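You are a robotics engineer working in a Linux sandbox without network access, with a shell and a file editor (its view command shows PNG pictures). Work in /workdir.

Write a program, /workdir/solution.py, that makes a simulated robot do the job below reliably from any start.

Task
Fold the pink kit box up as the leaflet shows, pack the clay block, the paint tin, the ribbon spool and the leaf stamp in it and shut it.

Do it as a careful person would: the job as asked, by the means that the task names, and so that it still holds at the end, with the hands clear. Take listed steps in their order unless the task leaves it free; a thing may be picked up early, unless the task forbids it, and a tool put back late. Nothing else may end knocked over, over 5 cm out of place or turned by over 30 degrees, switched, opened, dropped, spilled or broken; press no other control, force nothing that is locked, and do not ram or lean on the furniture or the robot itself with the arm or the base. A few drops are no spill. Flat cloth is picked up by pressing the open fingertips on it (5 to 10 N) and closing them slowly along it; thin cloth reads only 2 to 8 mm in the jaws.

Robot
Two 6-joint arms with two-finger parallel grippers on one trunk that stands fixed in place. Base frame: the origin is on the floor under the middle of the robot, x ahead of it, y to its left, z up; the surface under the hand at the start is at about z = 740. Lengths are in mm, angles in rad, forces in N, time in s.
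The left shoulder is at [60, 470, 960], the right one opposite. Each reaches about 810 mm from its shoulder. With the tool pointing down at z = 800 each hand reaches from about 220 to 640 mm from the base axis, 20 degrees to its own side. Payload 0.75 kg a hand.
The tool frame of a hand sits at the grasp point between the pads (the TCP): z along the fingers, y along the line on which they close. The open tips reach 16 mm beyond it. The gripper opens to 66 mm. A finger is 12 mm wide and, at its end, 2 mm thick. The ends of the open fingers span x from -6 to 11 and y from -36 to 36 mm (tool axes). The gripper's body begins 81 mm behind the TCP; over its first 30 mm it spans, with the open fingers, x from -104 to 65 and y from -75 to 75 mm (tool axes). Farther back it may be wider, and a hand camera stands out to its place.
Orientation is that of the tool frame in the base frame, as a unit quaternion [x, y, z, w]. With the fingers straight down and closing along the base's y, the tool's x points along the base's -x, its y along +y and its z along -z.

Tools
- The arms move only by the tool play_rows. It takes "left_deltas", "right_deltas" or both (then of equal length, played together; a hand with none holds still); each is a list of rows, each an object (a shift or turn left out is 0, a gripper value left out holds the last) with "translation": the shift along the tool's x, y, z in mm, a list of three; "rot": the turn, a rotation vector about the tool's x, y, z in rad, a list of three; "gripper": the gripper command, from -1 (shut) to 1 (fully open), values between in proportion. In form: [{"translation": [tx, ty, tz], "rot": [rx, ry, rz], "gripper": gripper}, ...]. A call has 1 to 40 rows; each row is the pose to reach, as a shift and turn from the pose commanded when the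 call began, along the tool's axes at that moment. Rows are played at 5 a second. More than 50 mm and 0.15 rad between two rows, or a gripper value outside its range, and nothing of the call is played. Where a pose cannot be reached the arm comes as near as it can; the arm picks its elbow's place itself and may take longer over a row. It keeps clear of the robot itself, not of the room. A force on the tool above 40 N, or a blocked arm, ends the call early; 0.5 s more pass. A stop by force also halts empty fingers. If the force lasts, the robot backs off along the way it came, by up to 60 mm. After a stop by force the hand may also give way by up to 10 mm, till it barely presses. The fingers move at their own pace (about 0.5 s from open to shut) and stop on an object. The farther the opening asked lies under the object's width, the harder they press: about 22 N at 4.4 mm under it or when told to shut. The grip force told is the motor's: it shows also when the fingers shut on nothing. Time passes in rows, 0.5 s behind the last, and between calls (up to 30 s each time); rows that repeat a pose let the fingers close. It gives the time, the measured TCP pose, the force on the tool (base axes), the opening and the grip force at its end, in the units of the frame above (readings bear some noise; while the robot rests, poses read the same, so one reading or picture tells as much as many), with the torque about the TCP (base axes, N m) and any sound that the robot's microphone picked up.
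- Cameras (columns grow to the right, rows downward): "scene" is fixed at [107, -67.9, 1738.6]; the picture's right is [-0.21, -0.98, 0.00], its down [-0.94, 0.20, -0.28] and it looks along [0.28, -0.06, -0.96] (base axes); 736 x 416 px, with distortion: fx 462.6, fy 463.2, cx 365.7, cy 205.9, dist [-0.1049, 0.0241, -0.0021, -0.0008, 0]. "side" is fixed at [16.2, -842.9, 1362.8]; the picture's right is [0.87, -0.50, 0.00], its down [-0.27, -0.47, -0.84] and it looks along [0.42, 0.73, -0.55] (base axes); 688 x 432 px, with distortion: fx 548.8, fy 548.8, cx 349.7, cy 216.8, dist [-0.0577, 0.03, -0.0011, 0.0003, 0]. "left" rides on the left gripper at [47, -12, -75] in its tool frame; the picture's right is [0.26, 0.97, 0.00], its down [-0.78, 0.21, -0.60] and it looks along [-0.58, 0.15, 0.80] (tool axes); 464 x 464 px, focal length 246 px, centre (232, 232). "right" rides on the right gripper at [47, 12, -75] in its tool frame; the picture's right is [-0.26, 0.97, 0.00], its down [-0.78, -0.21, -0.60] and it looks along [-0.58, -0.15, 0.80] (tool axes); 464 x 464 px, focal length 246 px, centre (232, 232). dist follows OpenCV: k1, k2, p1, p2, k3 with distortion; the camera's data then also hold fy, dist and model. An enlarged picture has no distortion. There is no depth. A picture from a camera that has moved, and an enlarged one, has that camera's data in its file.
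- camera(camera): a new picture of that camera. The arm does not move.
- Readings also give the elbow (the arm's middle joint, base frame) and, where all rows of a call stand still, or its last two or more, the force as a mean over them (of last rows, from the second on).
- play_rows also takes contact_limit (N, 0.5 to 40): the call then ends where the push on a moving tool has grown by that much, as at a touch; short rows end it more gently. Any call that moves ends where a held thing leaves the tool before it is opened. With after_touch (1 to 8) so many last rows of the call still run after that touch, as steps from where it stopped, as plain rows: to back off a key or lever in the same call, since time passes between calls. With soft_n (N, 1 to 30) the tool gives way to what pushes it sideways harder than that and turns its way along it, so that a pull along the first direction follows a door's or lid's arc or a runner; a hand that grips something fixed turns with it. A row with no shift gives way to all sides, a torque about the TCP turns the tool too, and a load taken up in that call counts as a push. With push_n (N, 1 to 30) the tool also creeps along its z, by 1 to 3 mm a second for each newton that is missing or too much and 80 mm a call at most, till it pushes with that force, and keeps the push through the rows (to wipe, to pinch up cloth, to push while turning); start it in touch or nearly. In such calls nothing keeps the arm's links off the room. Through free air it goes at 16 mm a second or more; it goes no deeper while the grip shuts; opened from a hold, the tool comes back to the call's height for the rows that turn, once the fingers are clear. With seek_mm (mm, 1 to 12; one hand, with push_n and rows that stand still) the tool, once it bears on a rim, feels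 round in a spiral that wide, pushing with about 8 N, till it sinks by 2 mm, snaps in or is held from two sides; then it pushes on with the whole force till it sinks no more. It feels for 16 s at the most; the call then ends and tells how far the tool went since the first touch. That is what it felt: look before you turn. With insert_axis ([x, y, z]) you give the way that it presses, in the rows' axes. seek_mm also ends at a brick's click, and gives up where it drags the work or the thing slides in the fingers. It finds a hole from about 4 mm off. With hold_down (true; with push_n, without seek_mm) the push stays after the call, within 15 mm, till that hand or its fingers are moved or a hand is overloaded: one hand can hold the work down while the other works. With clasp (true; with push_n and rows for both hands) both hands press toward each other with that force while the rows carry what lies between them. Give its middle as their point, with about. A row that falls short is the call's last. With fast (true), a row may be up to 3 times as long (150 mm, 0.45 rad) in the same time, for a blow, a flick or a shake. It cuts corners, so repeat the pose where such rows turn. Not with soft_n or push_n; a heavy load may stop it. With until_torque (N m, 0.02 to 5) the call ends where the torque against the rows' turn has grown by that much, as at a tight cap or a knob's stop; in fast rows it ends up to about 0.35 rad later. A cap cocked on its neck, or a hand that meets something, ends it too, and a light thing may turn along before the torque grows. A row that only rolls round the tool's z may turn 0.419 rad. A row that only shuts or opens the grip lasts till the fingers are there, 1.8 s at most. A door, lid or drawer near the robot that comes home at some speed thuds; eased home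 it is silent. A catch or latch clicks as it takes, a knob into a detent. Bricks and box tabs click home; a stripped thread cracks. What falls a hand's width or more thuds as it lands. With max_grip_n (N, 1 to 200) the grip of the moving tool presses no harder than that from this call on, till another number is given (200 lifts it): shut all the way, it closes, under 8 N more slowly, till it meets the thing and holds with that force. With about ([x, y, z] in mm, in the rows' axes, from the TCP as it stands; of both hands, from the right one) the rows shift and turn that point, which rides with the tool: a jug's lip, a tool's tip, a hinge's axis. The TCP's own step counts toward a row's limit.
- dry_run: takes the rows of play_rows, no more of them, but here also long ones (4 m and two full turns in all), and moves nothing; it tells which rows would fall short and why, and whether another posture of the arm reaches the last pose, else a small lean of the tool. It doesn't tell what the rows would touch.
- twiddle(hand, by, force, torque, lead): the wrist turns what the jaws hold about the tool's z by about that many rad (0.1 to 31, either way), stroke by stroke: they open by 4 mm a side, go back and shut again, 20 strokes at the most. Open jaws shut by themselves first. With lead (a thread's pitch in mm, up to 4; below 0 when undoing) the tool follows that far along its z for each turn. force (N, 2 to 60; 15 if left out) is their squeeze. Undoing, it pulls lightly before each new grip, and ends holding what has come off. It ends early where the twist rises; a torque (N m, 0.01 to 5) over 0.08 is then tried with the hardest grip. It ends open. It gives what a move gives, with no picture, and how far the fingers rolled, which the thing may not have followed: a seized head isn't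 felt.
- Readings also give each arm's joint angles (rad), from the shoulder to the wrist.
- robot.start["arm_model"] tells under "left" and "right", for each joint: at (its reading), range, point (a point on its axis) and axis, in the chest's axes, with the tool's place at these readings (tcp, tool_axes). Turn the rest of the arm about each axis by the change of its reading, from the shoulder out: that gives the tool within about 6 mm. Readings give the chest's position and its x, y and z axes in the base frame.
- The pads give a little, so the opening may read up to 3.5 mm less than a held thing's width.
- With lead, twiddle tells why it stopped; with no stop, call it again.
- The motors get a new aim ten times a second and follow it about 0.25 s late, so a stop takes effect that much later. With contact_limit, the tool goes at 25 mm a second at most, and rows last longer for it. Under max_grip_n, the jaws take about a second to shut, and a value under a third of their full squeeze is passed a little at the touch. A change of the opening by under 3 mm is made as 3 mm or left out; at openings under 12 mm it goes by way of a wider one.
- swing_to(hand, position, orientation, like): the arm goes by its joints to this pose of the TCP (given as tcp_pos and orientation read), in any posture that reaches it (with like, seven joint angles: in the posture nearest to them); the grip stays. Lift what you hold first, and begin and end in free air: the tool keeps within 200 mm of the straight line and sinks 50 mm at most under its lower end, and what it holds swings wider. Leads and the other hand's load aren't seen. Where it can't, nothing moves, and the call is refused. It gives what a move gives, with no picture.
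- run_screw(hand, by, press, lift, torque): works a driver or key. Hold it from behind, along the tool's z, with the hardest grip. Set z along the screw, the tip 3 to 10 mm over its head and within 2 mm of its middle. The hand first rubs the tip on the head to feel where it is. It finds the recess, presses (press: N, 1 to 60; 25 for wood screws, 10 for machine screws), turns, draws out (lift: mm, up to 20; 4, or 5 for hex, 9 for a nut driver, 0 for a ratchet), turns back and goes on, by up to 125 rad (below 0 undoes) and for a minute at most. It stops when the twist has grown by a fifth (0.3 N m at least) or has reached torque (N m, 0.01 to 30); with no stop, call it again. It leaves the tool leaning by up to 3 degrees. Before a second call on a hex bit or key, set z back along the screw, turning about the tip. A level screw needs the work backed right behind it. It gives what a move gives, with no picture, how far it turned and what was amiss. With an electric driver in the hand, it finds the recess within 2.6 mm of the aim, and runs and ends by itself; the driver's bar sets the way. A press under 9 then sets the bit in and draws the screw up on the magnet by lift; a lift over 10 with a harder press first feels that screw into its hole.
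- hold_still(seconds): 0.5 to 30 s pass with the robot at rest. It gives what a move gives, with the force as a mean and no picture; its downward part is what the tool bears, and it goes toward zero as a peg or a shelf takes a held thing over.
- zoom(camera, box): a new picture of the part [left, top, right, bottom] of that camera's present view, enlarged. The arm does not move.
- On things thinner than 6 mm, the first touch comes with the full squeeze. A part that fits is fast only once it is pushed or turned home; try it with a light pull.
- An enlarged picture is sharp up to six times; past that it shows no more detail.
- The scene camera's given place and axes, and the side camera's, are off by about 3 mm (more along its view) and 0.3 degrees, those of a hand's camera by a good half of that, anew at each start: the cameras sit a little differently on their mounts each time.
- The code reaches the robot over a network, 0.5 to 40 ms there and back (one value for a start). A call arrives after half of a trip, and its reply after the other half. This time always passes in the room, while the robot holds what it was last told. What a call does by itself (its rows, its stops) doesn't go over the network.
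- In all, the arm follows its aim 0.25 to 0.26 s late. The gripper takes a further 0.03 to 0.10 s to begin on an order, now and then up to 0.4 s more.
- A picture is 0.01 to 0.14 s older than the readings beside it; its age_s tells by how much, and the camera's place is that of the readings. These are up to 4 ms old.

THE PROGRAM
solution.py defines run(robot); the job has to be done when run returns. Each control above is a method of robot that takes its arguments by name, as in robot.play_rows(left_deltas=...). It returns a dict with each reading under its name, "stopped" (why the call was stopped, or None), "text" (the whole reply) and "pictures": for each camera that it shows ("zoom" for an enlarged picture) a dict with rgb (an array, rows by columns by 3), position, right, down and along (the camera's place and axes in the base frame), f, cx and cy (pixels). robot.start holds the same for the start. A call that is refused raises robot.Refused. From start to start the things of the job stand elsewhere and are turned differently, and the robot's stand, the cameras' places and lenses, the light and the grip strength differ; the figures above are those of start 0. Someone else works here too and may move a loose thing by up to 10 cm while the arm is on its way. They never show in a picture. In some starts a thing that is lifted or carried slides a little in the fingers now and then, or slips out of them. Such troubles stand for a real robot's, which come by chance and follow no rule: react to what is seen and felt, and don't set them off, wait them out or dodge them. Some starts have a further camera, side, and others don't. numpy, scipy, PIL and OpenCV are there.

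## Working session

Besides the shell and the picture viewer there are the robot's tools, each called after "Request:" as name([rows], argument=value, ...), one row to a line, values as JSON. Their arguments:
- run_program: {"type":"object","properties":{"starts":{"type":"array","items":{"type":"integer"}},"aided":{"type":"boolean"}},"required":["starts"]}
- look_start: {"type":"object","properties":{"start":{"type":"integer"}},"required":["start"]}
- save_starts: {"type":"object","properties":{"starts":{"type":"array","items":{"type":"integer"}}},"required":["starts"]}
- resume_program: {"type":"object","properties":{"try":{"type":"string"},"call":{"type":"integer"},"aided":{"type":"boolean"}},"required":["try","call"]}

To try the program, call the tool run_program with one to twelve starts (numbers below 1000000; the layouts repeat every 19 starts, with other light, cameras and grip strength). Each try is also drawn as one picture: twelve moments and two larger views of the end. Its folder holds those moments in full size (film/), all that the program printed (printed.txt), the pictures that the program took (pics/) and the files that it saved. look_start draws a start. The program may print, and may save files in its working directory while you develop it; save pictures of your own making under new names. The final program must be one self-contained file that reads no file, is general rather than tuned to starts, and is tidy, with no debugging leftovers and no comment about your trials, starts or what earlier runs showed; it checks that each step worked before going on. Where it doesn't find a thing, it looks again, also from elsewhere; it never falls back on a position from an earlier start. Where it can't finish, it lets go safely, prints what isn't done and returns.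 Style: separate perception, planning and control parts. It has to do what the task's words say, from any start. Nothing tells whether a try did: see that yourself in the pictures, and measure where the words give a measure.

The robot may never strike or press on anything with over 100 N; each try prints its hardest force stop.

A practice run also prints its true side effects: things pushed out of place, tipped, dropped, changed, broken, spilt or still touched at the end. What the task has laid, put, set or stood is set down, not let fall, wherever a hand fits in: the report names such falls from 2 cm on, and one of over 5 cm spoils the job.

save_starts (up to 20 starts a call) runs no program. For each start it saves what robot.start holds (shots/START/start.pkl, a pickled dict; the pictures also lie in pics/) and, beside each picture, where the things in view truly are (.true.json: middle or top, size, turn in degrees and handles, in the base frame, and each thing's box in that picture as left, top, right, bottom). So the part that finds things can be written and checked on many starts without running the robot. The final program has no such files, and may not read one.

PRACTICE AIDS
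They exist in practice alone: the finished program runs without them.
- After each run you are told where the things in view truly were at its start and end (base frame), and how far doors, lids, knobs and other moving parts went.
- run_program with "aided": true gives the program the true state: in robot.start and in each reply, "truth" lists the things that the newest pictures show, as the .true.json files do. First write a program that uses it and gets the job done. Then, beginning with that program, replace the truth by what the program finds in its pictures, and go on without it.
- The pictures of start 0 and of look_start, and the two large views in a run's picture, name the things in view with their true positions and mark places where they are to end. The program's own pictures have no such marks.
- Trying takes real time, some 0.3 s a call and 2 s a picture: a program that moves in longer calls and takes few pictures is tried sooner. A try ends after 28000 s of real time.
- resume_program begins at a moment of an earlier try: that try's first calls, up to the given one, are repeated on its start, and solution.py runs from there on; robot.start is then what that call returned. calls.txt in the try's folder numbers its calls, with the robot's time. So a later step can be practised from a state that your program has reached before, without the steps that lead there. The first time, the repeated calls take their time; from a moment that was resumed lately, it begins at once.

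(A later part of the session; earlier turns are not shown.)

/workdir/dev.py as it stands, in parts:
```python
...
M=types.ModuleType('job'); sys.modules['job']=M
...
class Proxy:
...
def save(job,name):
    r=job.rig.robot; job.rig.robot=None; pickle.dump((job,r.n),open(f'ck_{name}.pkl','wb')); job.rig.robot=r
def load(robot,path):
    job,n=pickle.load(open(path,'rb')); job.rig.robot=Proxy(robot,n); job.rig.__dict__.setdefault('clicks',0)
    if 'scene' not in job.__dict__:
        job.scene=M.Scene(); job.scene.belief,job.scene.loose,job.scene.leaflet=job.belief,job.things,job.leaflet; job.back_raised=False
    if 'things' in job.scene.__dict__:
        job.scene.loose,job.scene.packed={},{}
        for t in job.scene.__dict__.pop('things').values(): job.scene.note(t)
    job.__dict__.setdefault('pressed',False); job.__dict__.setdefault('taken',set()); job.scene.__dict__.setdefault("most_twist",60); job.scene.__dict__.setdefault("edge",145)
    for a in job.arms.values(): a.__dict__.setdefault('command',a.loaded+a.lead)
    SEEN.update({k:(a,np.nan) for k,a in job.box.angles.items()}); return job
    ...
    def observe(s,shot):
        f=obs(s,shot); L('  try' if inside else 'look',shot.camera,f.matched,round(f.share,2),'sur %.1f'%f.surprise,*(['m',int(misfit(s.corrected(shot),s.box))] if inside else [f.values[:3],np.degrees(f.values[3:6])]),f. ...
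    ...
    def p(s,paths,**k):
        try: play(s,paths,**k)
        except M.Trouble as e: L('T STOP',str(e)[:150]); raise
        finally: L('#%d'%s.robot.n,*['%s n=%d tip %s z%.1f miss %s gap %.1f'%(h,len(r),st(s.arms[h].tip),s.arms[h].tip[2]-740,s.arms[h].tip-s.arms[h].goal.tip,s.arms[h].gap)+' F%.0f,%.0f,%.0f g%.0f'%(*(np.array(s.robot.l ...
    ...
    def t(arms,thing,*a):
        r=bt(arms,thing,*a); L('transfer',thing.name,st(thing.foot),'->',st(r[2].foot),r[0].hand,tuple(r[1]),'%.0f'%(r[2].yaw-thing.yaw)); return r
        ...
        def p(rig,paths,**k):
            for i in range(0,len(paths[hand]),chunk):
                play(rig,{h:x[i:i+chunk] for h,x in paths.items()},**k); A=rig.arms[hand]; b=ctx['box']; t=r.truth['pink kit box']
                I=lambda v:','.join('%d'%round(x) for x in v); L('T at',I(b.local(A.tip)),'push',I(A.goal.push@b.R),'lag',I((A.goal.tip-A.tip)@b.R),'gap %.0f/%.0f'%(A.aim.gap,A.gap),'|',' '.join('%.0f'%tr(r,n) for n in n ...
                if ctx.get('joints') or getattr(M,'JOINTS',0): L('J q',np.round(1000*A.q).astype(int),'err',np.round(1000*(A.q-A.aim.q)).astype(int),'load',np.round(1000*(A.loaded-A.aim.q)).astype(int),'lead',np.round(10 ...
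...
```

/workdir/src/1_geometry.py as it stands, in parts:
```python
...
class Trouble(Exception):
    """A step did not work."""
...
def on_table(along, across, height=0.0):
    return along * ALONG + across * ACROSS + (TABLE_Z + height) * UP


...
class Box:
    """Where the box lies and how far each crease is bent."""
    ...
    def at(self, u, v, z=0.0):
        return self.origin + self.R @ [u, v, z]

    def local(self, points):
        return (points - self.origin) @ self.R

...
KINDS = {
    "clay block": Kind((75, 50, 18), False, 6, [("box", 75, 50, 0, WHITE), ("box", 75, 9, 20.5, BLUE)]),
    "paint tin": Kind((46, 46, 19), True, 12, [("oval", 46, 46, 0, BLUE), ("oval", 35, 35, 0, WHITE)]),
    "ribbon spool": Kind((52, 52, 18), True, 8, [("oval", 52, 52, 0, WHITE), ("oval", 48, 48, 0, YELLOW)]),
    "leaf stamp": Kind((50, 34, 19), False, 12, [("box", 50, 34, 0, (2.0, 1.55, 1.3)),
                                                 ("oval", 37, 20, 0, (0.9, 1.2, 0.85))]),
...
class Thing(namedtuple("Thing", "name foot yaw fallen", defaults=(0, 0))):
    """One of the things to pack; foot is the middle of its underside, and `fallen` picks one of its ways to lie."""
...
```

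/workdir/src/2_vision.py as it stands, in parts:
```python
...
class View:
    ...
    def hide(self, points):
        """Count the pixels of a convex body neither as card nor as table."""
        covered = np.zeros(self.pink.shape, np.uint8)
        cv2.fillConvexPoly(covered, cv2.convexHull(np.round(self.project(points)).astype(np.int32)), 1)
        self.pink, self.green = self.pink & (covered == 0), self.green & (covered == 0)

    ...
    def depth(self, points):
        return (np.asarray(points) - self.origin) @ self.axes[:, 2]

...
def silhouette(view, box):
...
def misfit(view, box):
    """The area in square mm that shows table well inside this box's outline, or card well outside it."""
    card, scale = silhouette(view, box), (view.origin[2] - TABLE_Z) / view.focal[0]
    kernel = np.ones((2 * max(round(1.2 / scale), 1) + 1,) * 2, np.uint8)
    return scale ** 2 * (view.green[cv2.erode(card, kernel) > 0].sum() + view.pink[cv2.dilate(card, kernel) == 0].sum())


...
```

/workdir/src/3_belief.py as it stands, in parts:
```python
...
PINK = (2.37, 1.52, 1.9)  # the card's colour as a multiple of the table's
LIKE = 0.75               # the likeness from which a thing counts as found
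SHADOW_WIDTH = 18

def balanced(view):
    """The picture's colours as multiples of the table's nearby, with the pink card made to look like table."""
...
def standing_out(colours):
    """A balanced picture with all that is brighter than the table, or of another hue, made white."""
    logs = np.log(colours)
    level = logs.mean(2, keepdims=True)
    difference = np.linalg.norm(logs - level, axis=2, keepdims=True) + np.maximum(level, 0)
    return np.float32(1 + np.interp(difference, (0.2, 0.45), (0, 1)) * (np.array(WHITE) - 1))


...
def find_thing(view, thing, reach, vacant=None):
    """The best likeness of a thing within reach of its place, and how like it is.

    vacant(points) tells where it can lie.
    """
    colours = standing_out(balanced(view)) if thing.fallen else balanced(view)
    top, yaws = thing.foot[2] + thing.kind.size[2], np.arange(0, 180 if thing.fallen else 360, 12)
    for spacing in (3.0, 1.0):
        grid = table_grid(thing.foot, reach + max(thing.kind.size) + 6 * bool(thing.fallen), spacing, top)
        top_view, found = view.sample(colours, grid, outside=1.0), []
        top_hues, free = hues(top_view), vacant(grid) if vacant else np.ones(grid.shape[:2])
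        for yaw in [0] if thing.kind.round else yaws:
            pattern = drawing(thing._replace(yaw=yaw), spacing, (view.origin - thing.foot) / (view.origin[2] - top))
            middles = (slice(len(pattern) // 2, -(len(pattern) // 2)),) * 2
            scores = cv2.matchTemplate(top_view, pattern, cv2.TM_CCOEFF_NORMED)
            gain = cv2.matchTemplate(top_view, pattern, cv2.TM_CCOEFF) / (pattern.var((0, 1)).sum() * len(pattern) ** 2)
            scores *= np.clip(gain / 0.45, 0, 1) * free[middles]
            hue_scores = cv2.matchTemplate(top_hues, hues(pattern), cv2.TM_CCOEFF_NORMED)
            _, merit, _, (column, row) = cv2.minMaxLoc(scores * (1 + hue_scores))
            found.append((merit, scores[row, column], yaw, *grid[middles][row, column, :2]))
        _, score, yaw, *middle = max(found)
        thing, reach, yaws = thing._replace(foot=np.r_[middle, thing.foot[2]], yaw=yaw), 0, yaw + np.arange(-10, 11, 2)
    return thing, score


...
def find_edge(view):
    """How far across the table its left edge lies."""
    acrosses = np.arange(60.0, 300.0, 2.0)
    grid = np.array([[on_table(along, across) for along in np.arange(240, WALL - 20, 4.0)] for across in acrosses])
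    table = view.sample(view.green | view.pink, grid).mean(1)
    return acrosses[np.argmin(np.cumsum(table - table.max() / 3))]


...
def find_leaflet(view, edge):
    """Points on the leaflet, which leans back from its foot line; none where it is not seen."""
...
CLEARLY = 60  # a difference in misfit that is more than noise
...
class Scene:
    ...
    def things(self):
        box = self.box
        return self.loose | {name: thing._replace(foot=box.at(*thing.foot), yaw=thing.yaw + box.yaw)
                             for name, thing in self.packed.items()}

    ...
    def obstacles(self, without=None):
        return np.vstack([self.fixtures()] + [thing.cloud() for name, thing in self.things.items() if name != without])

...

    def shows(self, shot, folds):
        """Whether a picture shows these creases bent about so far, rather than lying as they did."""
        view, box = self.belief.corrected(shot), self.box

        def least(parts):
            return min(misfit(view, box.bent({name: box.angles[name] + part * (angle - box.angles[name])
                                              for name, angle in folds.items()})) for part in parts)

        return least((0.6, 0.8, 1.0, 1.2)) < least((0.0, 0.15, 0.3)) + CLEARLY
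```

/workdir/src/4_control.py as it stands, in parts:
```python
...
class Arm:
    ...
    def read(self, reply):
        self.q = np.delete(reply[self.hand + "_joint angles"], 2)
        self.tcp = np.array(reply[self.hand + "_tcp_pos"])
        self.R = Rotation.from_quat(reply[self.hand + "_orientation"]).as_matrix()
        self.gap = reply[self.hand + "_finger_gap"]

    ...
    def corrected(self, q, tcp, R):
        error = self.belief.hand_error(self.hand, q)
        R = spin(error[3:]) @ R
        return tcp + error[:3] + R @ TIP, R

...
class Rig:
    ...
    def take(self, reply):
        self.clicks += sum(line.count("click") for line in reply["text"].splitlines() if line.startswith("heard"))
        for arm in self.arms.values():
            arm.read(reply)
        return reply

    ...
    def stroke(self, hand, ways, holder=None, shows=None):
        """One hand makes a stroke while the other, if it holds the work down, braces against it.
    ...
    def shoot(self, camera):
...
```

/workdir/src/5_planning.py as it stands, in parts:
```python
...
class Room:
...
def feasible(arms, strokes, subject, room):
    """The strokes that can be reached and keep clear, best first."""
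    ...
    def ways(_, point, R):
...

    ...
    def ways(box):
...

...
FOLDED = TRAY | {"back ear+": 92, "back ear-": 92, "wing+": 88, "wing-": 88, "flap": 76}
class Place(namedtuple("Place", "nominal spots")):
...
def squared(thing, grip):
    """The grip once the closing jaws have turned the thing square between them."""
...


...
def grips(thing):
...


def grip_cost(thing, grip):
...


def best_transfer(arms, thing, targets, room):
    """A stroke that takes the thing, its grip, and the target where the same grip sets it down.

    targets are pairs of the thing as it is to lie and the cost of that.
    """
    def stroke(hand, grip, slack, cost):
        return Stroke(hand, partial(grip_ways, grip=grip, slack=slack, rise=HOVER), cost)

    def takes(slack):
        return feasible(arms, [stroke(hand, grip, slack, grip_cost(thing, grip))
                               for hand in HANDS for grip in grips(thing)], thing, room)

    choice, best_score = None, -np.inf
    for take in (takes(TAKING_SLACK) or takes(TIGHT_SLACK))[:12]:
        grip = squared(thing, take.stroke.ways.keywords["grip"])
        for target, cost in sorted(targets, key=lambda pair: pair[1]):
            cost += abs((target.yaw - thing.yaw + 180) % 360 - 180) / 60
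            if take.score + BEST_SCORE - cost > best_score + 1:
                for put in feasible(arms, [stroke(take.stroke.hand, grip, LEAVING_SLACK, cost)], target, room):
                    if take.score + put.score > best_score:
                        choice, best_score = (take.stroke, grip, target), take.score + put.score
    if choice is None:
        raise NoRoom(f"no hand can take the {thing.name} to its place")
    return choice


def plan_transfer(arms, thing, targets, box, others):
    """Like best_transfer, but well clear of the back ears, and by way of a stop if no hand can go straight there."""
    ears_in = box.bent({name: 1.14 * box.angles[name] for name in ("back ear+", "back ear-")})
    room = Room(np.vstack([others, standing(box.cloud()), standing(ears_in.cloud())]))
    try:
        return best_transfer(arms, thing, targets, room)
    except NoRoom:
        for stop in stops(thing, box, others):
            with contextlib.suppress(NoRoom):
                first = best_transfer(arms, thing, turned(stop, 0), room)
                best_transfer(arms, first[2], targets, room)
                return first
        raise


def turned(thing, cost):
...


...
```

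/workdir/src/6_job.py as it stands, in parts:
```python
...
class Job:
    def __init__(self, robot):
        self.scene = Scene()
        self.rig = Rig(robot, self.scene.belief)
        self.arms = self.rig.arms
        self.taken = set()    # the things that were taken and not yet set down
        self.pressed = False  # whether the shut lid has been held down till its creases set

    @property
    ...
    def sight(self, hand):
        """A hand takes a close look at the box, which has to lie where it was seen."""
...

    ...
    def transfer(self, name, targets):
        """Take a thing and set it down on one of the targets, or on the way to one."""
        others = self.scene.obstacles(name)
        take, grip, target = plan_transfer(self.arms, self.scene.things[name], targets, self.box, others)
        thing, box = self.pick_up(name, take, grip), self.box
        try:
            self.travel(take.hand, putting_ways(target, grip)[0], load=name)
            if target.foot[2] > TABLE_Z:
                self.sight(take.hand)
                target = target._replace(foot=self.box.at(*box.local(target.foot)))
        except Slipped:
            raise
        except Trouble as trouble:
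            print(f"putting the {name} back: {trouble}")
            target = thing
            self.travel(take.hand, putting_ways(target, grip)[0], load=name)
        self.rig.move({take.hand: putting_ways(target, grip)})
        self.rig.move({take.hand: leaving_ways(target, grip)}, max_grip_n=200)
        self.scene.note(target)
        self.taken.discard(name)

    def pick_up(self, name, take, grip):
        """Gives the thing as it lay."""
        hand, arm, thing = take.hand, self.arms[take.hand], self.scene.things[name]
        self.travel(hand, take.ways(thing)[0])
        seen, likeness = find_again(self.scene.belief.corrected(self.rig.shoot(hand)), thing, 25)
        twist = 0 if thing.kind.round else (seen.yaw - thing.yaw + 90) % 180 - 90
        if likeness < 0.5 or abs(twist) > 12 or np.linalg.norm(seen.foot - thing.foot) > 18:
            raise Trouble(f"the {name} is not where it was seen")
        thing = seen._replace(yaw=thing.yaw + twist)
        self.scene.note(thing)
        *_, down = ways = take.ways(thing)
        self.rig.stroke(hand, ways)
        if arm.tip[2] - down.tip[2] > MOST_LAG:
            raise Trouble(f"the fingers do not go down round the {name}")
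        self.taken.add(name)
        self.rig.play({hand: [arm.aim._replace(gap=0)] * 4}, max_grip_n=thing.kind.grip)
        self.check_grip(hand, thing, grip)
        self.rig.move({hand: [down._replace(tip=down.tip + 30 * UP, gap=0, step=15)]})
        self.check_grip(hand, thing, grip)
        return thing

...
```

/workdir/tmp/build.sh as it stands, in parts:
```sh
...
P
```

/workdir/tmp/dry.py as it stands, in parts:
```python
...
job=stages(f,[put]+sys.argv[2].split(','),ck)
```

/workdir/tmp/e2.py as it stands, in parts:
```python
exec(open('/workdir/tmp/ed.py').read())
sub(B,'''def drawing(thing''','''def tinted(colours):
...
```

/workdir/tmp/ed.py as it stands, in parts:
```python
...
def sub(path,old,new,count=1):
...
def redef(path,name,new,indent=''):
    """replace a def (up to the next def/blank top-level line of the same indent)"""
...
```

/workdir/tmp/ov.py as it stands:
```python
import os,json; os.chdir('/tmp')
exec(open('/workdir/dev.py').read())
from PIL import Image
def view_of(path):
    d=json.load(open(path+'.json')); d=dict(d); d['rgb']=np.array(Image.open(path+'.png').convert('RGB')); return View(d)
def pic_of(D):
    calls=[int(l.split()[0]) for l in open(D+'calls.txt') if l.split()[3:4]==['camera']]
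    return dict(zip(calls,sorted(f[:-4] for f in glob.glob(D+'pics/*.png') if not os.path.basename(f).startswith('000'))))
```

```bash
cd /workdir && awk '/^STAGE wing\+/,/^STAGE wing-/' runs/080_start121/log.txt | grep -E "^#|^pair|shows" | cut -c1-260 | sed 's/side-=.*backE+=[0-9]*//'; awk '/^STAGE wing\+/,/^STAGE wing-/' runs/080_start127/log.txt | grep -E "^#|^pair|shows" | cut -c1-260| sed 's/side-=.*backE+=[0-9]*//'
```

```text
pair ('left', {'along': -21, 'lean': -15, 'flip': -1, 'name': 'wing+', 'twist': -1, 'size': (41.3, 160, 31), 'last': 170}) ('right', {'closing': 45, 'pitch': 40, 'lean': 0, 'flip': 1, 'spot': [-225, -26], 'force': 21.0})
#267 right n=12 tip [184.7 346.8] z68.7 miss [3.  0.  3.9] gap 0.0 F-4,1,2 g22 B[409.4 309.  136. ]  front=89 top=89 inner=90
#268 left n=11 tip [204.2 220.7] z66.1 miss [ 0.4 -1.  -2.2] gap 66.1 F4,9,1 g0 B[409.4 309.  136. ]  front=89 top=89 inner=90
#270 right n=9 tip [178.4 345.4] z2.7 miss [-2.  -3.6 -0.1] gap 0.0 F-5,-0,26 g22 B[409.4 309.  136. ]  front=89 top=89 inner=90
#271 left n=10 tip [204.  230.3] z4.3 miss [ 2.5 -3.1  2. ] gap 66.1 F3,24,-3 g0 right n=10 tip [178.1 346.6] z2.5 miss [-1.4 -4.6 -0.3] gap 0.0 F-4,-8,22 g22 B[409.4 310.4 136. ]  front=89 top=89 inne
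#272 left n=18 tip [196.7 229.5] z25.2 miss [ -4.    3.4 -10.5] gap 66.1 F2,21,-8 g1 right n=18 tip [178.1 348.7] z2.5 miss [ 0.  -6.1 -0.4] gap 0.0 F-7,-9,24 g22 B[410.1 312.5 136. ]  front=89 top=89 
shows True {'wing+': 32} [743, 702, 614, 287, 81, 208, 775]
#274 left n=19 tip [204.8 262.7] z7.0 miss [ 3.2  1.6 -1.3] gap 0.0 F0,-6,10 g23 right n=19 tip [179.  349.1] z2.6 miss [ 1.  -5.8 -0.2] gap 0.0 F-4,-2,23 g22 B[410.1 314.  136. ]  front=89 top=89 inne
#275 left n=9 tip [201.2 235. ] z68.5 miss [ 0.7 -0.5  1.7] gap 0.0 F-1,-2,-4 g23 right n=9 tip [179.  349.2] z2.5 miss [ 1.  -5.8 -0.3] gap 0.0 F-3,-5,25 g21 B[410.1 314.  136. ]  front=89 top=89 inne
#276 right n=11 tip [180.1 349.8] z74.4 miss [1.3 0.3 0.4] gap 0.0 F1,1,-4 g22 B[411.5 314.  136. ]  front=89 top=89 inner=90 wing+=89
#279 left n=11 tip [437.8  26.3] z171.2 miss [-1.8  1.   1.2] gap 66.1 F1,-7,-2 g0 B[411.5 314.  136. ]  front=89 top=89 inner=90 wing+=89
#280 right n=12 tip [-87.2 452.1] z240.7 miss [-1.9 -1.3  0.7] gap 65.5 F5,-1,0 g0 B[411.5 314.  136. ]  front=89 top=89 inner=90 wing+=89
pair ('left', {'along': -21, 'lean': -15, 'flip': -1, 'name': 'wing+', 'twist': -1, 'size': (41.3, 160, 31), 'last': 170}) ('right', {'closing': 45, 'pitch': 40, 'lean': 0, 'flip': 1, 'spot': [-225, -26], 'force': 21.0})
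#336 right n=12 tip [192.1 370.8] z67.9 miss [1.3 2.1 3.1] gap 0.0 F-6,1,3 g24 B[413.7 335.9 138. ]  front=89 top=90 inner=90 lid=2
#337 left n=11 tip [210.7 244.8] z68.4 miss [1.2 2.7 0.1] gap 65.9 F4,8,1 g0 B[413.7 335.9 138. ]  front=89 top=90 inner=90 lid=2
#339 right n=9 tip [187.1 373.5] z2.9 miss [-0.7 -2.9  0.1] gap 0.0 F-1,-0,21 g23 B[413.  335.2 138. ]  front=89 top=90 inner=90
#340 left n=10 tip [208.7 256.5] z6.0 miss [ 3.2 -1.5  3.7] gap 66.2 F3,24,-2 g0 right n=10 tip [186.7 374.1] z2.8 miss [-0.5 -3.6  0. ] gap 0.0 F0,-7,24 g24 B[413.7 335.9 138. ]  front=89 top=90 inner
#341 left n=18 tip [201.5 256.5] z22.5 miss [ -2.7   4.1 -13.2] gap 66.2 F2,16,-9 g0 right n=18 tip [186.3 377.2] z2.8 miss [ 1.4 -6.1  0.1] gap 0.0 F-1,-9,23 g24 B[413.  339.4 138. ]  front=89 top=90 
shows True {'wing+': 32} [862, 821, 727, 399, 194, 367, 937]
#343 left n=19 tip [208.  298.8] z21.7 miss [ 9.3 -6.1 13.4] gap 10.8 F0,-10,22 g33 right n=19 tip [186.6 381.9] z2.7 miss [ 5.  -9.2 -0.1] gap 0.0 F-5,-7,27 g24 B[413.  345.1 137. ]  front=89 top=90 i
#344 left n=1 tip [208.  300.5] z19.4 miss [ 9.5 -6.4 15.9] gap 10.8 F2,2,18 g33 right n=1 tip [186.6 381.9] z2.7 miss [ 5.  -9.2 -0.1] gap 0.0 F-5,-6,27 g24 B[413.  345.1 137. ]  front=89 top=90 inner
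#345 left n=1 tip [209.2 300.8] z9.0 miss [ 9.8 -5.  10.3] gap 0.0 F1,0,14 g26 right n=1 tip [186.9 380. ] z2.8 miss [ 3.9 -7.6  0. ] gap 0.0 F-2,-6,24 g24 B[413.  343.7 138. ]  front=89 top=90 inner=9
#346 left n=9 tip [204.3 261.7] z67.0 miss [ 0.8 -1.   0.2] gap 0.0 F-1,-2,-3 g26 right n=9 tip [186.9 380. ] z2.9 miss [ 3.8 -7.7  0.1] gap 0.0 F-4,-3,24 g23 B[413.  343.7 138. ]  front=89 top=90 inne
#347 right n=11 tip [186.5 381.1] z72.6 miss [ 0.5 -1.  -1.4] gap 0.0 F-1,1,-4 g24 B[413.7 342.9 138. ]  front=89 top=90 inner=90 lid=2 wing+=89
#350 left n=11 tip [439.1  27.3] z169.6 miss [-0.2  1.1 -0.4] gap 65.9 F1,-6,0 g0 B[413.7 342.9 138. ]  front=89 top=90 inner=90 lid=2 wing+=89
#351 right n=11 tip [-87.2 452.7] z238.5 miss [-1.6 -1.7 -1.5] gap 65.9 F7,-2,0 g0 B[413.7 342.9 138. ]  front=89 top=90 inner=90 lid=2 wing+=89
pair ('left', {'along': -21, 'lean': -15, 'flip': -1, 'name': 'wing+', 'twist': -1, 'size': (41.3, 160, 31), 'last': 170}) ('right', {'closing': 45, 'pitch': 40, 'lean': 0, 'flip': 1, 'spot': [-225, -26], 'force': 21.0})
#353 right n=12 tip [191.1 378.2] z66.6 miss [0.6 1.3 1.8] gap 0.0 F-6,1,3 g25 B[413.7 342.9 138. ]  front=89 top=90 inner=90 lid=2 wing+=89
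#354 left n=11 tip [204.6 256.5] z71.1 miss [ 1.  -1.1  1.2] gap 65.9 F2,9,2 g0 B[413.7 342.9 138. ]  front=89 top=90 inner=90 lid=2 wing+=89
#356 right n=9 tip [186.9 377.4] z2.9 miss [-2.8 -1.3  0.1] gap 0.0 F-1,2,21 g26 B[412.2 342.9 137. ]  front=89 top=90 inner=90 wing+=89
#357 left n=25 tip [211.8 293.8] z8.1 miss [ 5.7  2.2 -0.1] gap 0.0 F1,-7,16 g23 right n=25 tip [186.8 376.8] z2.8 miss [-3.2 -0.9 -0. ] gap 0.0 F-1,2,21 g26 B[413.  342.2 138. ]  front=89 top=90 inner
#358 left n=9 tip [205.2 265.8] z67.5 miss [ 1.5 -1.4  0.6] gap 0.0 F-2,-3,-5 g23 right n=9 tip [187.  376.7] z2.7 miss [-3.2 -0.7 -0.1] gap 0.0 F-1,-0,24 g25 B[413.  342.2 138. ]  front=89 top=90 inne
#359 right n=11 tip [186.9 375.5] z71.9 miss [-1.   0.8 -2.1] gap 0.0 F-0,1,-5 g26 B[413.  342.2 138. ]  front=89 top=90 inner=90 lid=2 wing+=94
#362 left n=11 tip [437.9  25.4] z170.2 miss [-2.4  1.7  0.2] gap 65.9 F0,-7,-3 g0 B[413.  342.2 138. ]  front=89 top=90 inner=90 lid=2 wing+=94
#363 right n=11 tip [-88.6 454.3] z239.9 miss [-1.5 -3.9 -0.1] gap 65.9 F5,-3,1 g0 B[413.  342.2 138. ]  front=89 top=90 inner=90 lid=2 wing+=94
```

```bash
cd /workdir && cat > tmp/t144.py <<'E'
exec(open('/workdir/tmp/ov.py').read())
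D='/workdir/runs/083_start144/pics/'
s=view_of(D+'429_scene'); lf=find_leaflet(s,find_edge(s))
box=Box(411,-10,61,FOLDED|{'back':13,'lid':2})
outs=[]
for n in ('424_left','437_left','452_left'):
    v=view_of(D+n); a=misfit(v,box); p0=v.pink.copy()
    v.hide(lf[v.depth(lf)>15]); print(n,a,misfit(v,box))
    sil=silhouette(v,box)
    outs.append(np.vstack([v.rgb,np.dstack([p0*100+v.pink*155,v.green*255,sil*160]).astype(np.uint8)]))
Image.fromarray(np.hstack(outs)).save('/workdir/tmp/a.png')
E
python3 tmp/t144.py
```

```text
424_left 1504.6597278093261 909.9383241317238
437_left 1448.4178472795447 270.3747550408368
452_left 1446.3735922781138 290.6804269104574
```

View /workdir/tmp/a.png

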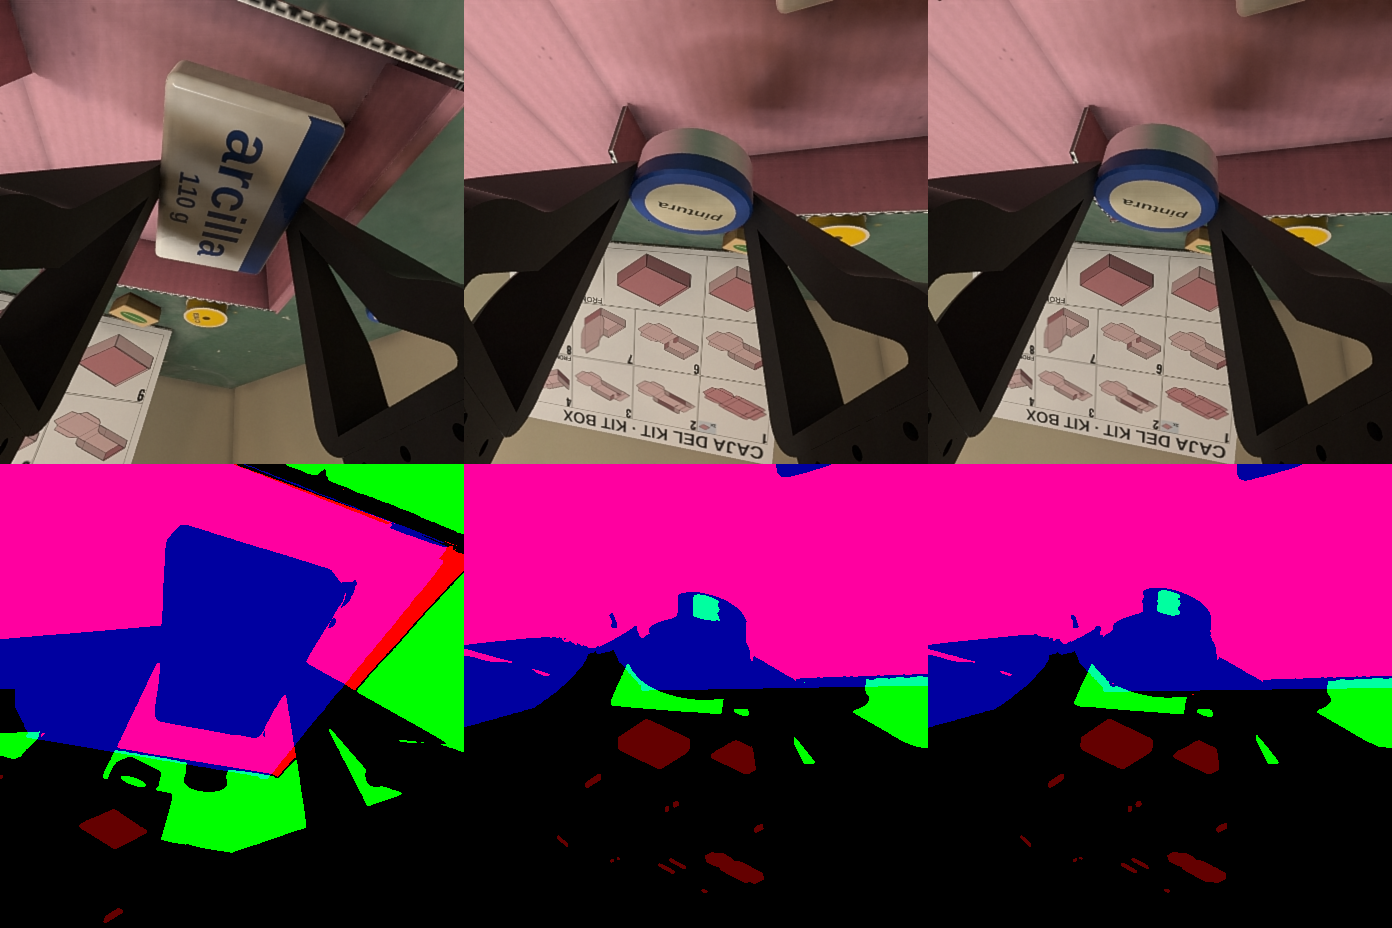

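```bash
cd /workdir && cat > tmp/e.py <<'E'
exec(open('/workdir/tmp/ed.py').read())
sub(V,'''LIKE = 0.75               # the likeness from which a thing counts as found
''','''LIKE, FAINT = 0.75, 0.35  # the likeness from which a thing counts as found, and as being still where it was
GLARE = 2.6               # no colour counts as more than this multiple of the table's
''')
sub(V,"colours = standing_out(balanced(view)) if thing.fallen else balanced(view)","colours = standing_out(balanced(view)) if thing.fallen else np.minimum(balanced(view), GLARE)")
sub(B,'''    def shows(self, shot, folds):''','''    def confirms(self, shot):
        """Learn from a picture, and say whether it shows the box where it was thought to be."""
        fit, view = self.belief.observe(shot), self.belief.corrected(shot)
        leaflet = self.leaflet[view.depth(self.leaflet) > 15]
        if len(leaflet):
            view.hide(leaflet)
        return fit.good or fit.close or misfit(view, self.box) < 10 * CLEARLY

    def shows(self, shot, folds):''')
redef(J,'sight','''    def sight(self, *cameras):
        """Take a close look at the box, which has to lie where it was seen. In doubt the next camera looks."""
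        if not any(self.scene.confirms(self.rig.shoot(camera)) for camera in cameras):
            raise Trouble(f"the {cameras[0]} hand does not see the box where it lay")
''',4)
sub(J,'''                self.sight(take.hand)
''','''                self.sight(take.hand, "scene")
''')
sub(J,"if likeness < 0.5 or","if likeness < FAINT or")
sub(J,'''        self.taken = set()    # the things that were taken and not yet set down
''','''        self.taken = set()    # the things that were taken and not yet set down
        self.missed = []      # the hands and grips that have not got a thing to its place since the last one that did
''')
sub(J,'''        take, grip, target = plan_transfer(self.arms, self.scene.things[name], targets, self.box, others)
''','''        take, grip, target = plan_transfer(self.arms, self.scene.things[name], targets, self.box, others, self.missed)
        self.missed.append((take.hand, take.ways.keywords["grip"]))
''')
E
python3 tmp/e.py; cat tmp/ed.py; grep -n "def transfer" -A24 src/6_job.py; grep -n "plan_transfer\|best_transfer" tmp/*.py dev.py | cut -c1-160 | head
```

```text
import re
def sub(path,old,new,count=1):
    s=open('/workdir/'+path).read()
    assert s.count(old)>=1,(path,old[:60])
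    assert count!=1 or s.count(old)==1,('many',path,old[:60])
    open('/workdir/'+path,'w').write(s.replace(old,new))
def redef(path,name,new,indent=''):
    """replace a def (up to the next def/blank top-level line of the same indent)"""
    s=open('/workdir/'+path).read()
    m=re.search(r'^%sdef %s\(.*?(?=^\n*(?:%s)\S|\Z)'%(indent,name,'|'.join([indent,''])),s[0:],re.S|re.M)
    i=m.start(); j=re.search(r'\n\n+(?=(?:%s)\S)|\n\Z'%('|'.join([indent,''])),s[i:]).start()+i
    open('/workdir/'+path,'w').write(s[:i]+new.strip('\n')+s[j:])
G,V,B,C,P,J='src/1_geometry.py src/2_vision.py src/3_belief.py src/4_control.py src/5_planning.py src/6_job.py'.split()
209:    def transfer(self, name, targets):
210-        """Take a thing and set it down on one of the targets, or on the way to one."""
211-        others = self.scene.obstacles(name)
212-        take, grip, target = plan_transfer(self.arms, self.scene.things[name], targets, self.box, others)
213-        thing, box = self.pick_up(name, take, grip), self.box
214-        try:
215-            self.travel(take.hand, putting_ways(target, grip)[0], load=name)
216-            if target.foot[2] > TABLE_Z:
217-                self.sight(take.hand)
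218-                target = target._replace(foot=self.box.at(*box.local(target.foot)))
219-        except Slipped:
220-            raise
221-        except Trouble as trouble:
222-            print(f"putting the {name} back: {trouble}")
223-            target = thing
224-            self.travel(take.hand, putting_ways(target, grip)[0], load=name)
225-        self.rig.move({take.hand: putting_ways(target, grip)})
226-        self.rig.move({take.hand: leaving_ways(target, grip)}, max_grip_n=200)
227-        self.scene.note(target)
228-        self.taken.discard(name)
229-
230-    def pick_up(self, name, take, grip):
231-        """Gives the thing as it lay."""
232-        hand, arm, thing = take.hand, self.arms[take.hand], self.scene.things[name]
233-        self.travel(hand, take.ways(thing)[0])
tmp/e.py:29:sub(J,'''        take, grip, target = plan_transfer(self.arms, self.scene.things[name], targets, self.box, others)
tmp/e.py:30:''','''        take, grip, target = plan_transfer(self.arms, self.scene.things[name], targets, self.box, others, self.missed)
tmp/t1.py:4:take,grip,target=plan_transfer(job.arms,job.scene.things['clay block'],packing_spots(job.scene.things['clay block'],job.box,job.scene.obstacles('cla
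tmp/t_far.py:12:        r=M.plan_transfer(job.arms,th,packing_spots(th,job.box,job.scene.obstacles(name)),job.box,job.scene.obstacles(name)); print(name,round(s
dev.py:77:    bt=M.plan_transfer
dev.py:80:    M.plan_transfer=tTraceback (most recent call last):
  File "/workdir/tmp/e.py", line 2, in <module>
    sub(V,'''LIKE = 0.75               # the likeness from which a thing counts as found
    ~~~^^^^^^^^^^^^^^^^^^^^^^^^^^^^^^^^^^^^^^^^^^^^^^^^^^^^^^^^^^^^^^^^^^^^^^^^^^^^^^^^^
    ''','''LIKE, FAINT = 0.75, 0.35  # the likeness from which a thing counts as found, and as being still where it was
    ^^^^^^^^^^^^^^^^^^^^^^^^^^^^^^^^^^^^^^^^^^^^^^^^^^^^^^^^^^^^^^^^^^^^^^^^^^^^^^^^^^^^^^^^^^^^^^^^^^^^^^^^^^^^^^^^^^^
    GLARE = 2.6               # no colour counts as more than this multiple of the table's
    ^^^^^^^^^^^^^^^^^^^^^^^^^^^^^^^^^^^^^^^^^^^^^^^^^^^^^^^^^^^^^^^^^^^^^^^^^^^^^^^^^^^^^^
    ''')
    ^^^^
  File "<string>", line 4, in sub
AssertionError: ('src/2_vision.py', 'LIKE = 0.75               # the likeness from which a thing ')
```

```bash
cd /workdir && cat > tmp/e.py <<'E'
exec(open('/workdir/tmp/ed.py').read())
sub(B,'''LIKE = 0.75               # the likeness from which a thing counts as found
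''','''LIKE, FAINT = 0.75, 0.35  # the likeness from which a thing counts as found, and as being still where it was
GLARE = 2.6               # no colour counts as more than this multiple of the table's
''')
sub(B,"colours = standing_out(balanced(view)) if thing.fallen else balanced(view)","colours = standing_out(balanced(view)) if thing.fallen else np.minimum(balanced(view), GLARE)")
sub(B,'''    def shows(self, shot, folds):''','''    def confirms(self, shot):
        """Learn from a picture, and say whether it shows the box where it was thought to be."""
        fit = self.belief.observe(shot)
        view = self.belief.corrected(shot)
        leaflet = self.leaflet[view.depth(self.leaflet) > 15]
        if len(leaflet):
            view.hide(leaflet)
        return fit.good or fit.close or misfit(view, self.box) < 10 * CLEARLY

    def shows(self, shot, folds):''')
redef(J,'sight','''    def sight(self, *cameras):
        """Take a close look at the box, which has to lie where it was seen. In doubt the next camera looks."""
        if not any(self.scene.confirms(self.rig.shoot(camera)) for camera in cameras):
            raise Trouble(f"the {cameras[0]} camera does not show the box where it lay")
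''','    ')
sub(J,'''                self.sight(take.hand)
                target = target._replace(foot=self.box.at(*box.local(target.foot)))
''','''                self.sight(take.hand, "scene")
                target = target._replace(foot=self.box.at(*box.local(target.foot)))
            tried.clear()
''')
sub(J,"if likeness < 0.5 or","if likeness < FAINT or")
sub(J,'''        self.taken = set()    # the things that were taken and not yet set down
        self.pressed = False  # whether the shut lid has been held down till its creases set
''','''        self.taken = set()                         # the things that were taken and not yet set down
        self.tried = {name: [] for name in KINDS}  # the hands and grips that failed to get each thing to its place
        self.pressed = False                       # whether the shut lid has been held down till its creases set
''')
sub(J,'''        others = self.scene.obstacles(name)
        take, grip, target = plan_transfer(self.arms, self.scene.things[name], targets, self.box, others)
''','''        others, tried = self.scene.obstacles(name), self.tried[name]
        take, grip, target = plan_transfer(self.arms, self.scene.things[name], targets, self.box, others, tried)
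        tried.append((take.hand, grip))
''')
sub(P,'''def best_transfer(arms, thing, targets, room):
    """A stroke that takes the thing, its grip, and the target where the same grip sets it down.

    targets are pairs of the thing as it is to lie and the cost of that.
    """''','''def best_transfer(arms, thing, targets, room, tried=()):
    """A stroke that takes the thing, its grip, and the target where the same grip sets it down.

    targets are pairs of the thing as it is to lie and the cost of that. A hand and grip that were tried cost more.
    """''')
sub(P,'''    def takes(slack):
        return feasible(arms, [stroke(hand, grip, slack, grip_cost(thing, grip))
                               for hand in HANDS for grip in grips(thing)], thing, room)
''','''    def takes(slack):
        strokes = [stroke(hand, grip, slack, grip_cost(thing, grip) + 8 * tried.count((hand, squared(thing, grip))))
                   for hand in HANDS for grip in grips(thing)]
        return feasible(arms, strokes, thing, room)
''')
sub(P,"def plan_transfer(arms, thing, targets, box, others):","def plan_transfer(arms, thing, targets, box, others, tried):")
sub(P,"        return best_transfer(arms, thing, targets, room)","        return best_transfer(arms, thing, targets, room, tried)")
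sub(P,"first = best_transfer(arms, thing, turned(stop, 0), room)","first = best_transfer(arms, thing, turned(stop, 0), room, tried)")
sub('dev.py',"job.__dict__.setdefault('taken',set());","job.__dict__.setdefault('taken',set()); job.__dict__.setdefault('tried',{n:[] for n in KINDS});")
E
python3 tmp/e.py; bash tmp/build.sh; cat tmp/mc.sh; ls shots | wc -l; ls tmp/*.py | tr '\n' ' '
```

```text
unused ['run']
2413 lines; over 120: 0 max 120
#!/bin/bash
# mc.sh "starts" stages [seed-offset] : dry runs, one line each
for s in $1; do echo $s; done | xargs -P2 -I{} bash -c "echo {} \$(OMP_NUM_THREADS=1 OPENBLAS_NUM_THREADS=1 PAR=1 Q=1 SEED=\$(( ${3:-0} ? ${3:-0}+{} : 0 )) python3 /workdir/tmp/dry.py {} $2 2>&1 | cut -c1-170 | uniq | tail -3 | tr '\n' '|')"
19
tmp/an1.py tmp/an2.py tmp/an3.py tmp/an4.py tmp/an5.py tmp/cam.py tmp/col.py tmp/dry.py tmp/e.py tmp/e1.py tmp/e2.py tmp/e3.py tmp/e4.py tmp/ed.py tmp/edges.py tmp/fake.py tmp/flat.py tmp/forces.py tmp/full.py tmp/he1.py tmp/he2.py tmp/it.py tmp/it2.py tmp/lay.py tmp/leaf.py tmp/mosaic.py tmp/o.py tmp/o2.py tmp/o3.py tmp/o4.py tmp/ov.py tmp/pl.py tmp/shst.py tmp/t1.py tmp/t133.py tmp/t144.py tmp/t2.py tmp/t3.py tmp/t4.py tmp/t5.py tmp/t6.py tmp/t_edge.py tmp/t_fall.py tmp/t_fall2.py tmp/t_far.py tmp/t_far2.py tmp/t_far3.py tmp/t_fit.py tmp/t_hull.py tmp/t_lift.py tmp/t_like.py tmp/t_like2.py tmp/t_like3.py tmp/t_margin.py tmp/t_pick.py tmp/t_reach.py tmp/t_rub.py tmp/t_shut.py tmp/t_slots.py tmp/t_stop.py tmp/t_table.py tmp/t_w2.py tmp/t_wall.py tmp/t_why.py tmp/tab.py tmp/w1.py tmp/wig.py tmp/zmiss.py 
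```

```bash
cd /workdir && cat > tmp/t_cap.py <<'E'
exec(open('/workdir/tmp/ov.py').read())
import multiprocessing as mp
ft=find_thing
def one(D):
    f=[x for x in sorted(glob.glob(D+'pics/*_scene.png')) if '/000_' not in x][0][:-4]; v=view_of(f); out=[]
    for n in KINDS:
        r=[]
        for cap in (99,2.6):
            M.GLARE=cap; t,l=ft(v,Thing(n,on_table(300,380)),300); r+=[l]; p=t.foot if cap==99 else np.linalg.norm(p-t.foot)
        out.append(r+[p])
    return out
if __name__=='__main__':
    cv2.setNumThreads(1)
    with mp.Pool(2) as p: R=np.array(p.map(one,sorted(glob.glob('/workdir/runs/083_*/')+glob.glob('/workdir/runs/080_*/'))[:24]))
    np.set_printoptions(precision=2)
    for i,n in enumerate(KINDS): print(n,np.sort(R[:,i,0])[:6],np.sort(R[:,i,1])[:6],R[:,i,2].max())
E
ls runs/083_start142 2>&1 | head -3; time timeout 400 python3 tmp/t_cap.py; time tmp/mc.sh "0 1 2 3" side-..press
```

```text
ls: cannot access 'runs/083_start142': No such file or directory
clay block [0.93 0.93 0.94 0.94 0.94 0.94] [0.93 0.93 0.94 0.94 0.94 0.94] 0.0
paint tin [0.91 0.91 0.91 0.91 0.91 0.91] [0.91 0.91 0.91 0.91 0.91 0.91] 0.0
ribbon spool [0.31 0.8  0.81 0.81 0.81 0.81] [0.31 0.8  0.81 0.81 0.81 0.81] 0.0
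leaf stamp [0.85 0.87 0.87 0.87 0.87 0.87] [0.85 0.87 0.87 0.87 0.87 0.87] 0.0
0 AttributeError: 'NoneType' object has no attribute 'depth'||FAILED in side- #26 t=61 box [107.5 326.7] 35.0 err [0. 0. 0.] |
1 AttributeError: 'NoneType' object has no attribute 'depth'||FAILED in side- #33 t=65 box [142.8 277.2] 59.0 err [0. 0. 0.] |
2 AttributeError: 'NoneType' object has no attribute 'depth'||FAILED in side- #34 t=67 box [123.7 272.2] 50.0 err [0. 0. 0.] |
3 AttributeError: 'NoneType' object has no attribute 'depth'||FAILED in side- #45 t=79 box [ 99. 295.6] 64.0 err [0. 0. 0.] |
real	0m37.696s
user	1m10.298s
sys	0m0.399s

real	0m20.863s
user	0m37.976s
sys	0m0.376s
```

```bash
cd /workdir && cat tmp/dry.py | cut -c1-220
```

```text
"""plan stages offline (dry.py start stages [seed]): the fake robot plays the rows; looks confirm the first guess"""
import sys,os; sys.path.insert(0,'/workdir/tmp'); ck=os.path.abspath(sys.argv[1]) if sys.argv[1].endswith('pkl') else None
wd='/tmp/d%d'%os.getpid() if os.environ.get('PAR') else '/tmp'; os.makedirs(wd,exist_ok=True); os.chdir(wd)
from fake import Fake
exec(open('/workdir/dev.py').read())
os.environ['PAR']='1'; f=Fake(2 if ck else int(sys.argv[1])); open('log.txt','w'); J=[]
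if os.environ.get('Q'): QUIET.append(1)
seed=int(os.environ.get('SEED',0)); rng=np.random.default_rng(seed)
T={t['name']:t for t in f.start['truth']}
def choose(s,shots,g,*a):
    for n,a in g[0].items(): s.reset(n,a+rng.normal(0,1.2)*bool(seed)*(a>40),1)
    return True
M.Belief.choose=choose; M.Belief.observe=lambda s,shot:M.Fit(0,0,999,1,0); M.Scene.shows=lambda *a:True
M.Scene.take_in=lambda *a:True; M.ROLLED_WALL=M.GAP_SLACK=M.MOST_LAG=M.LID_LAG=99; M.Belief.touch=lambda *a:None; M.Rig.shoot=lambda s,c:None; M.Belief.corrected=lambda *a:None
M.find_thing=lambda v,t,*a:(t,1)
def seat(job,f=M.Job.seat_tabs): job.rig.clicks=2; f(job)
M.Job.seat_tabs=seat
ex=M.Belief.expect
def expect(s,b,sp): d=rng.uniform(-1,1,3)*[5,5,2.5]*bool(seed); ex(s,b.moved(b.x+d[0],b.y+d[1],b.yaw+d[2]),sp)
M.Belief.expect=expect
def put(job):
    J.append(job)
    if ck:
        for h,A in job.arms.items(): P=forward(h,A.loaded+A.lead); f.cmd[h]=(P.tcp,P.R)
    else:
        t=T['pink kit box']; ex(job.scene.belief,Box(*t['centre'][:2],t['yaw']-90),1)
        for n in KINDS: job.scene.loose[n]=Thing(n,np.array([*T[n]['centre'][:2],740.]),T[n]['yaw'])
        job.scene.leaflet=pickle.load(open('/workdir/tmp/leaflets.pkl','rb'))[int(sys.argv[1])]
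        job.scene.edge=pickle.load(open('/workdir/tmp/table_edges.pkl','rb'))[int(sys.argv[1])]; B=job.scene.belief
        if seed:
            for h in HANDS: B.mean[B.index[h]]=rng.normal(size=14)*B.ARM*0.7
    if len(sys.argv)>3: exec(sys.argv[3],globals()|{'job':job})
job=stages(f,[put]+sys.argv[2].split(','),ck)
```

```bash
cd /workdir && sed -i 's/M.Scene.shows=lambda \*a:True/M.Scene.shows=M.Scene.confirms=lambda *a:True/' tmp/dry.py && time tmp/mc.sh "0 1 2 3" side-..press
```

```text
0 finished|
1 finished|
3 finished|
2 finished|
real	2m16.914s
user	4m27.971s
sys	0m0.627s
```

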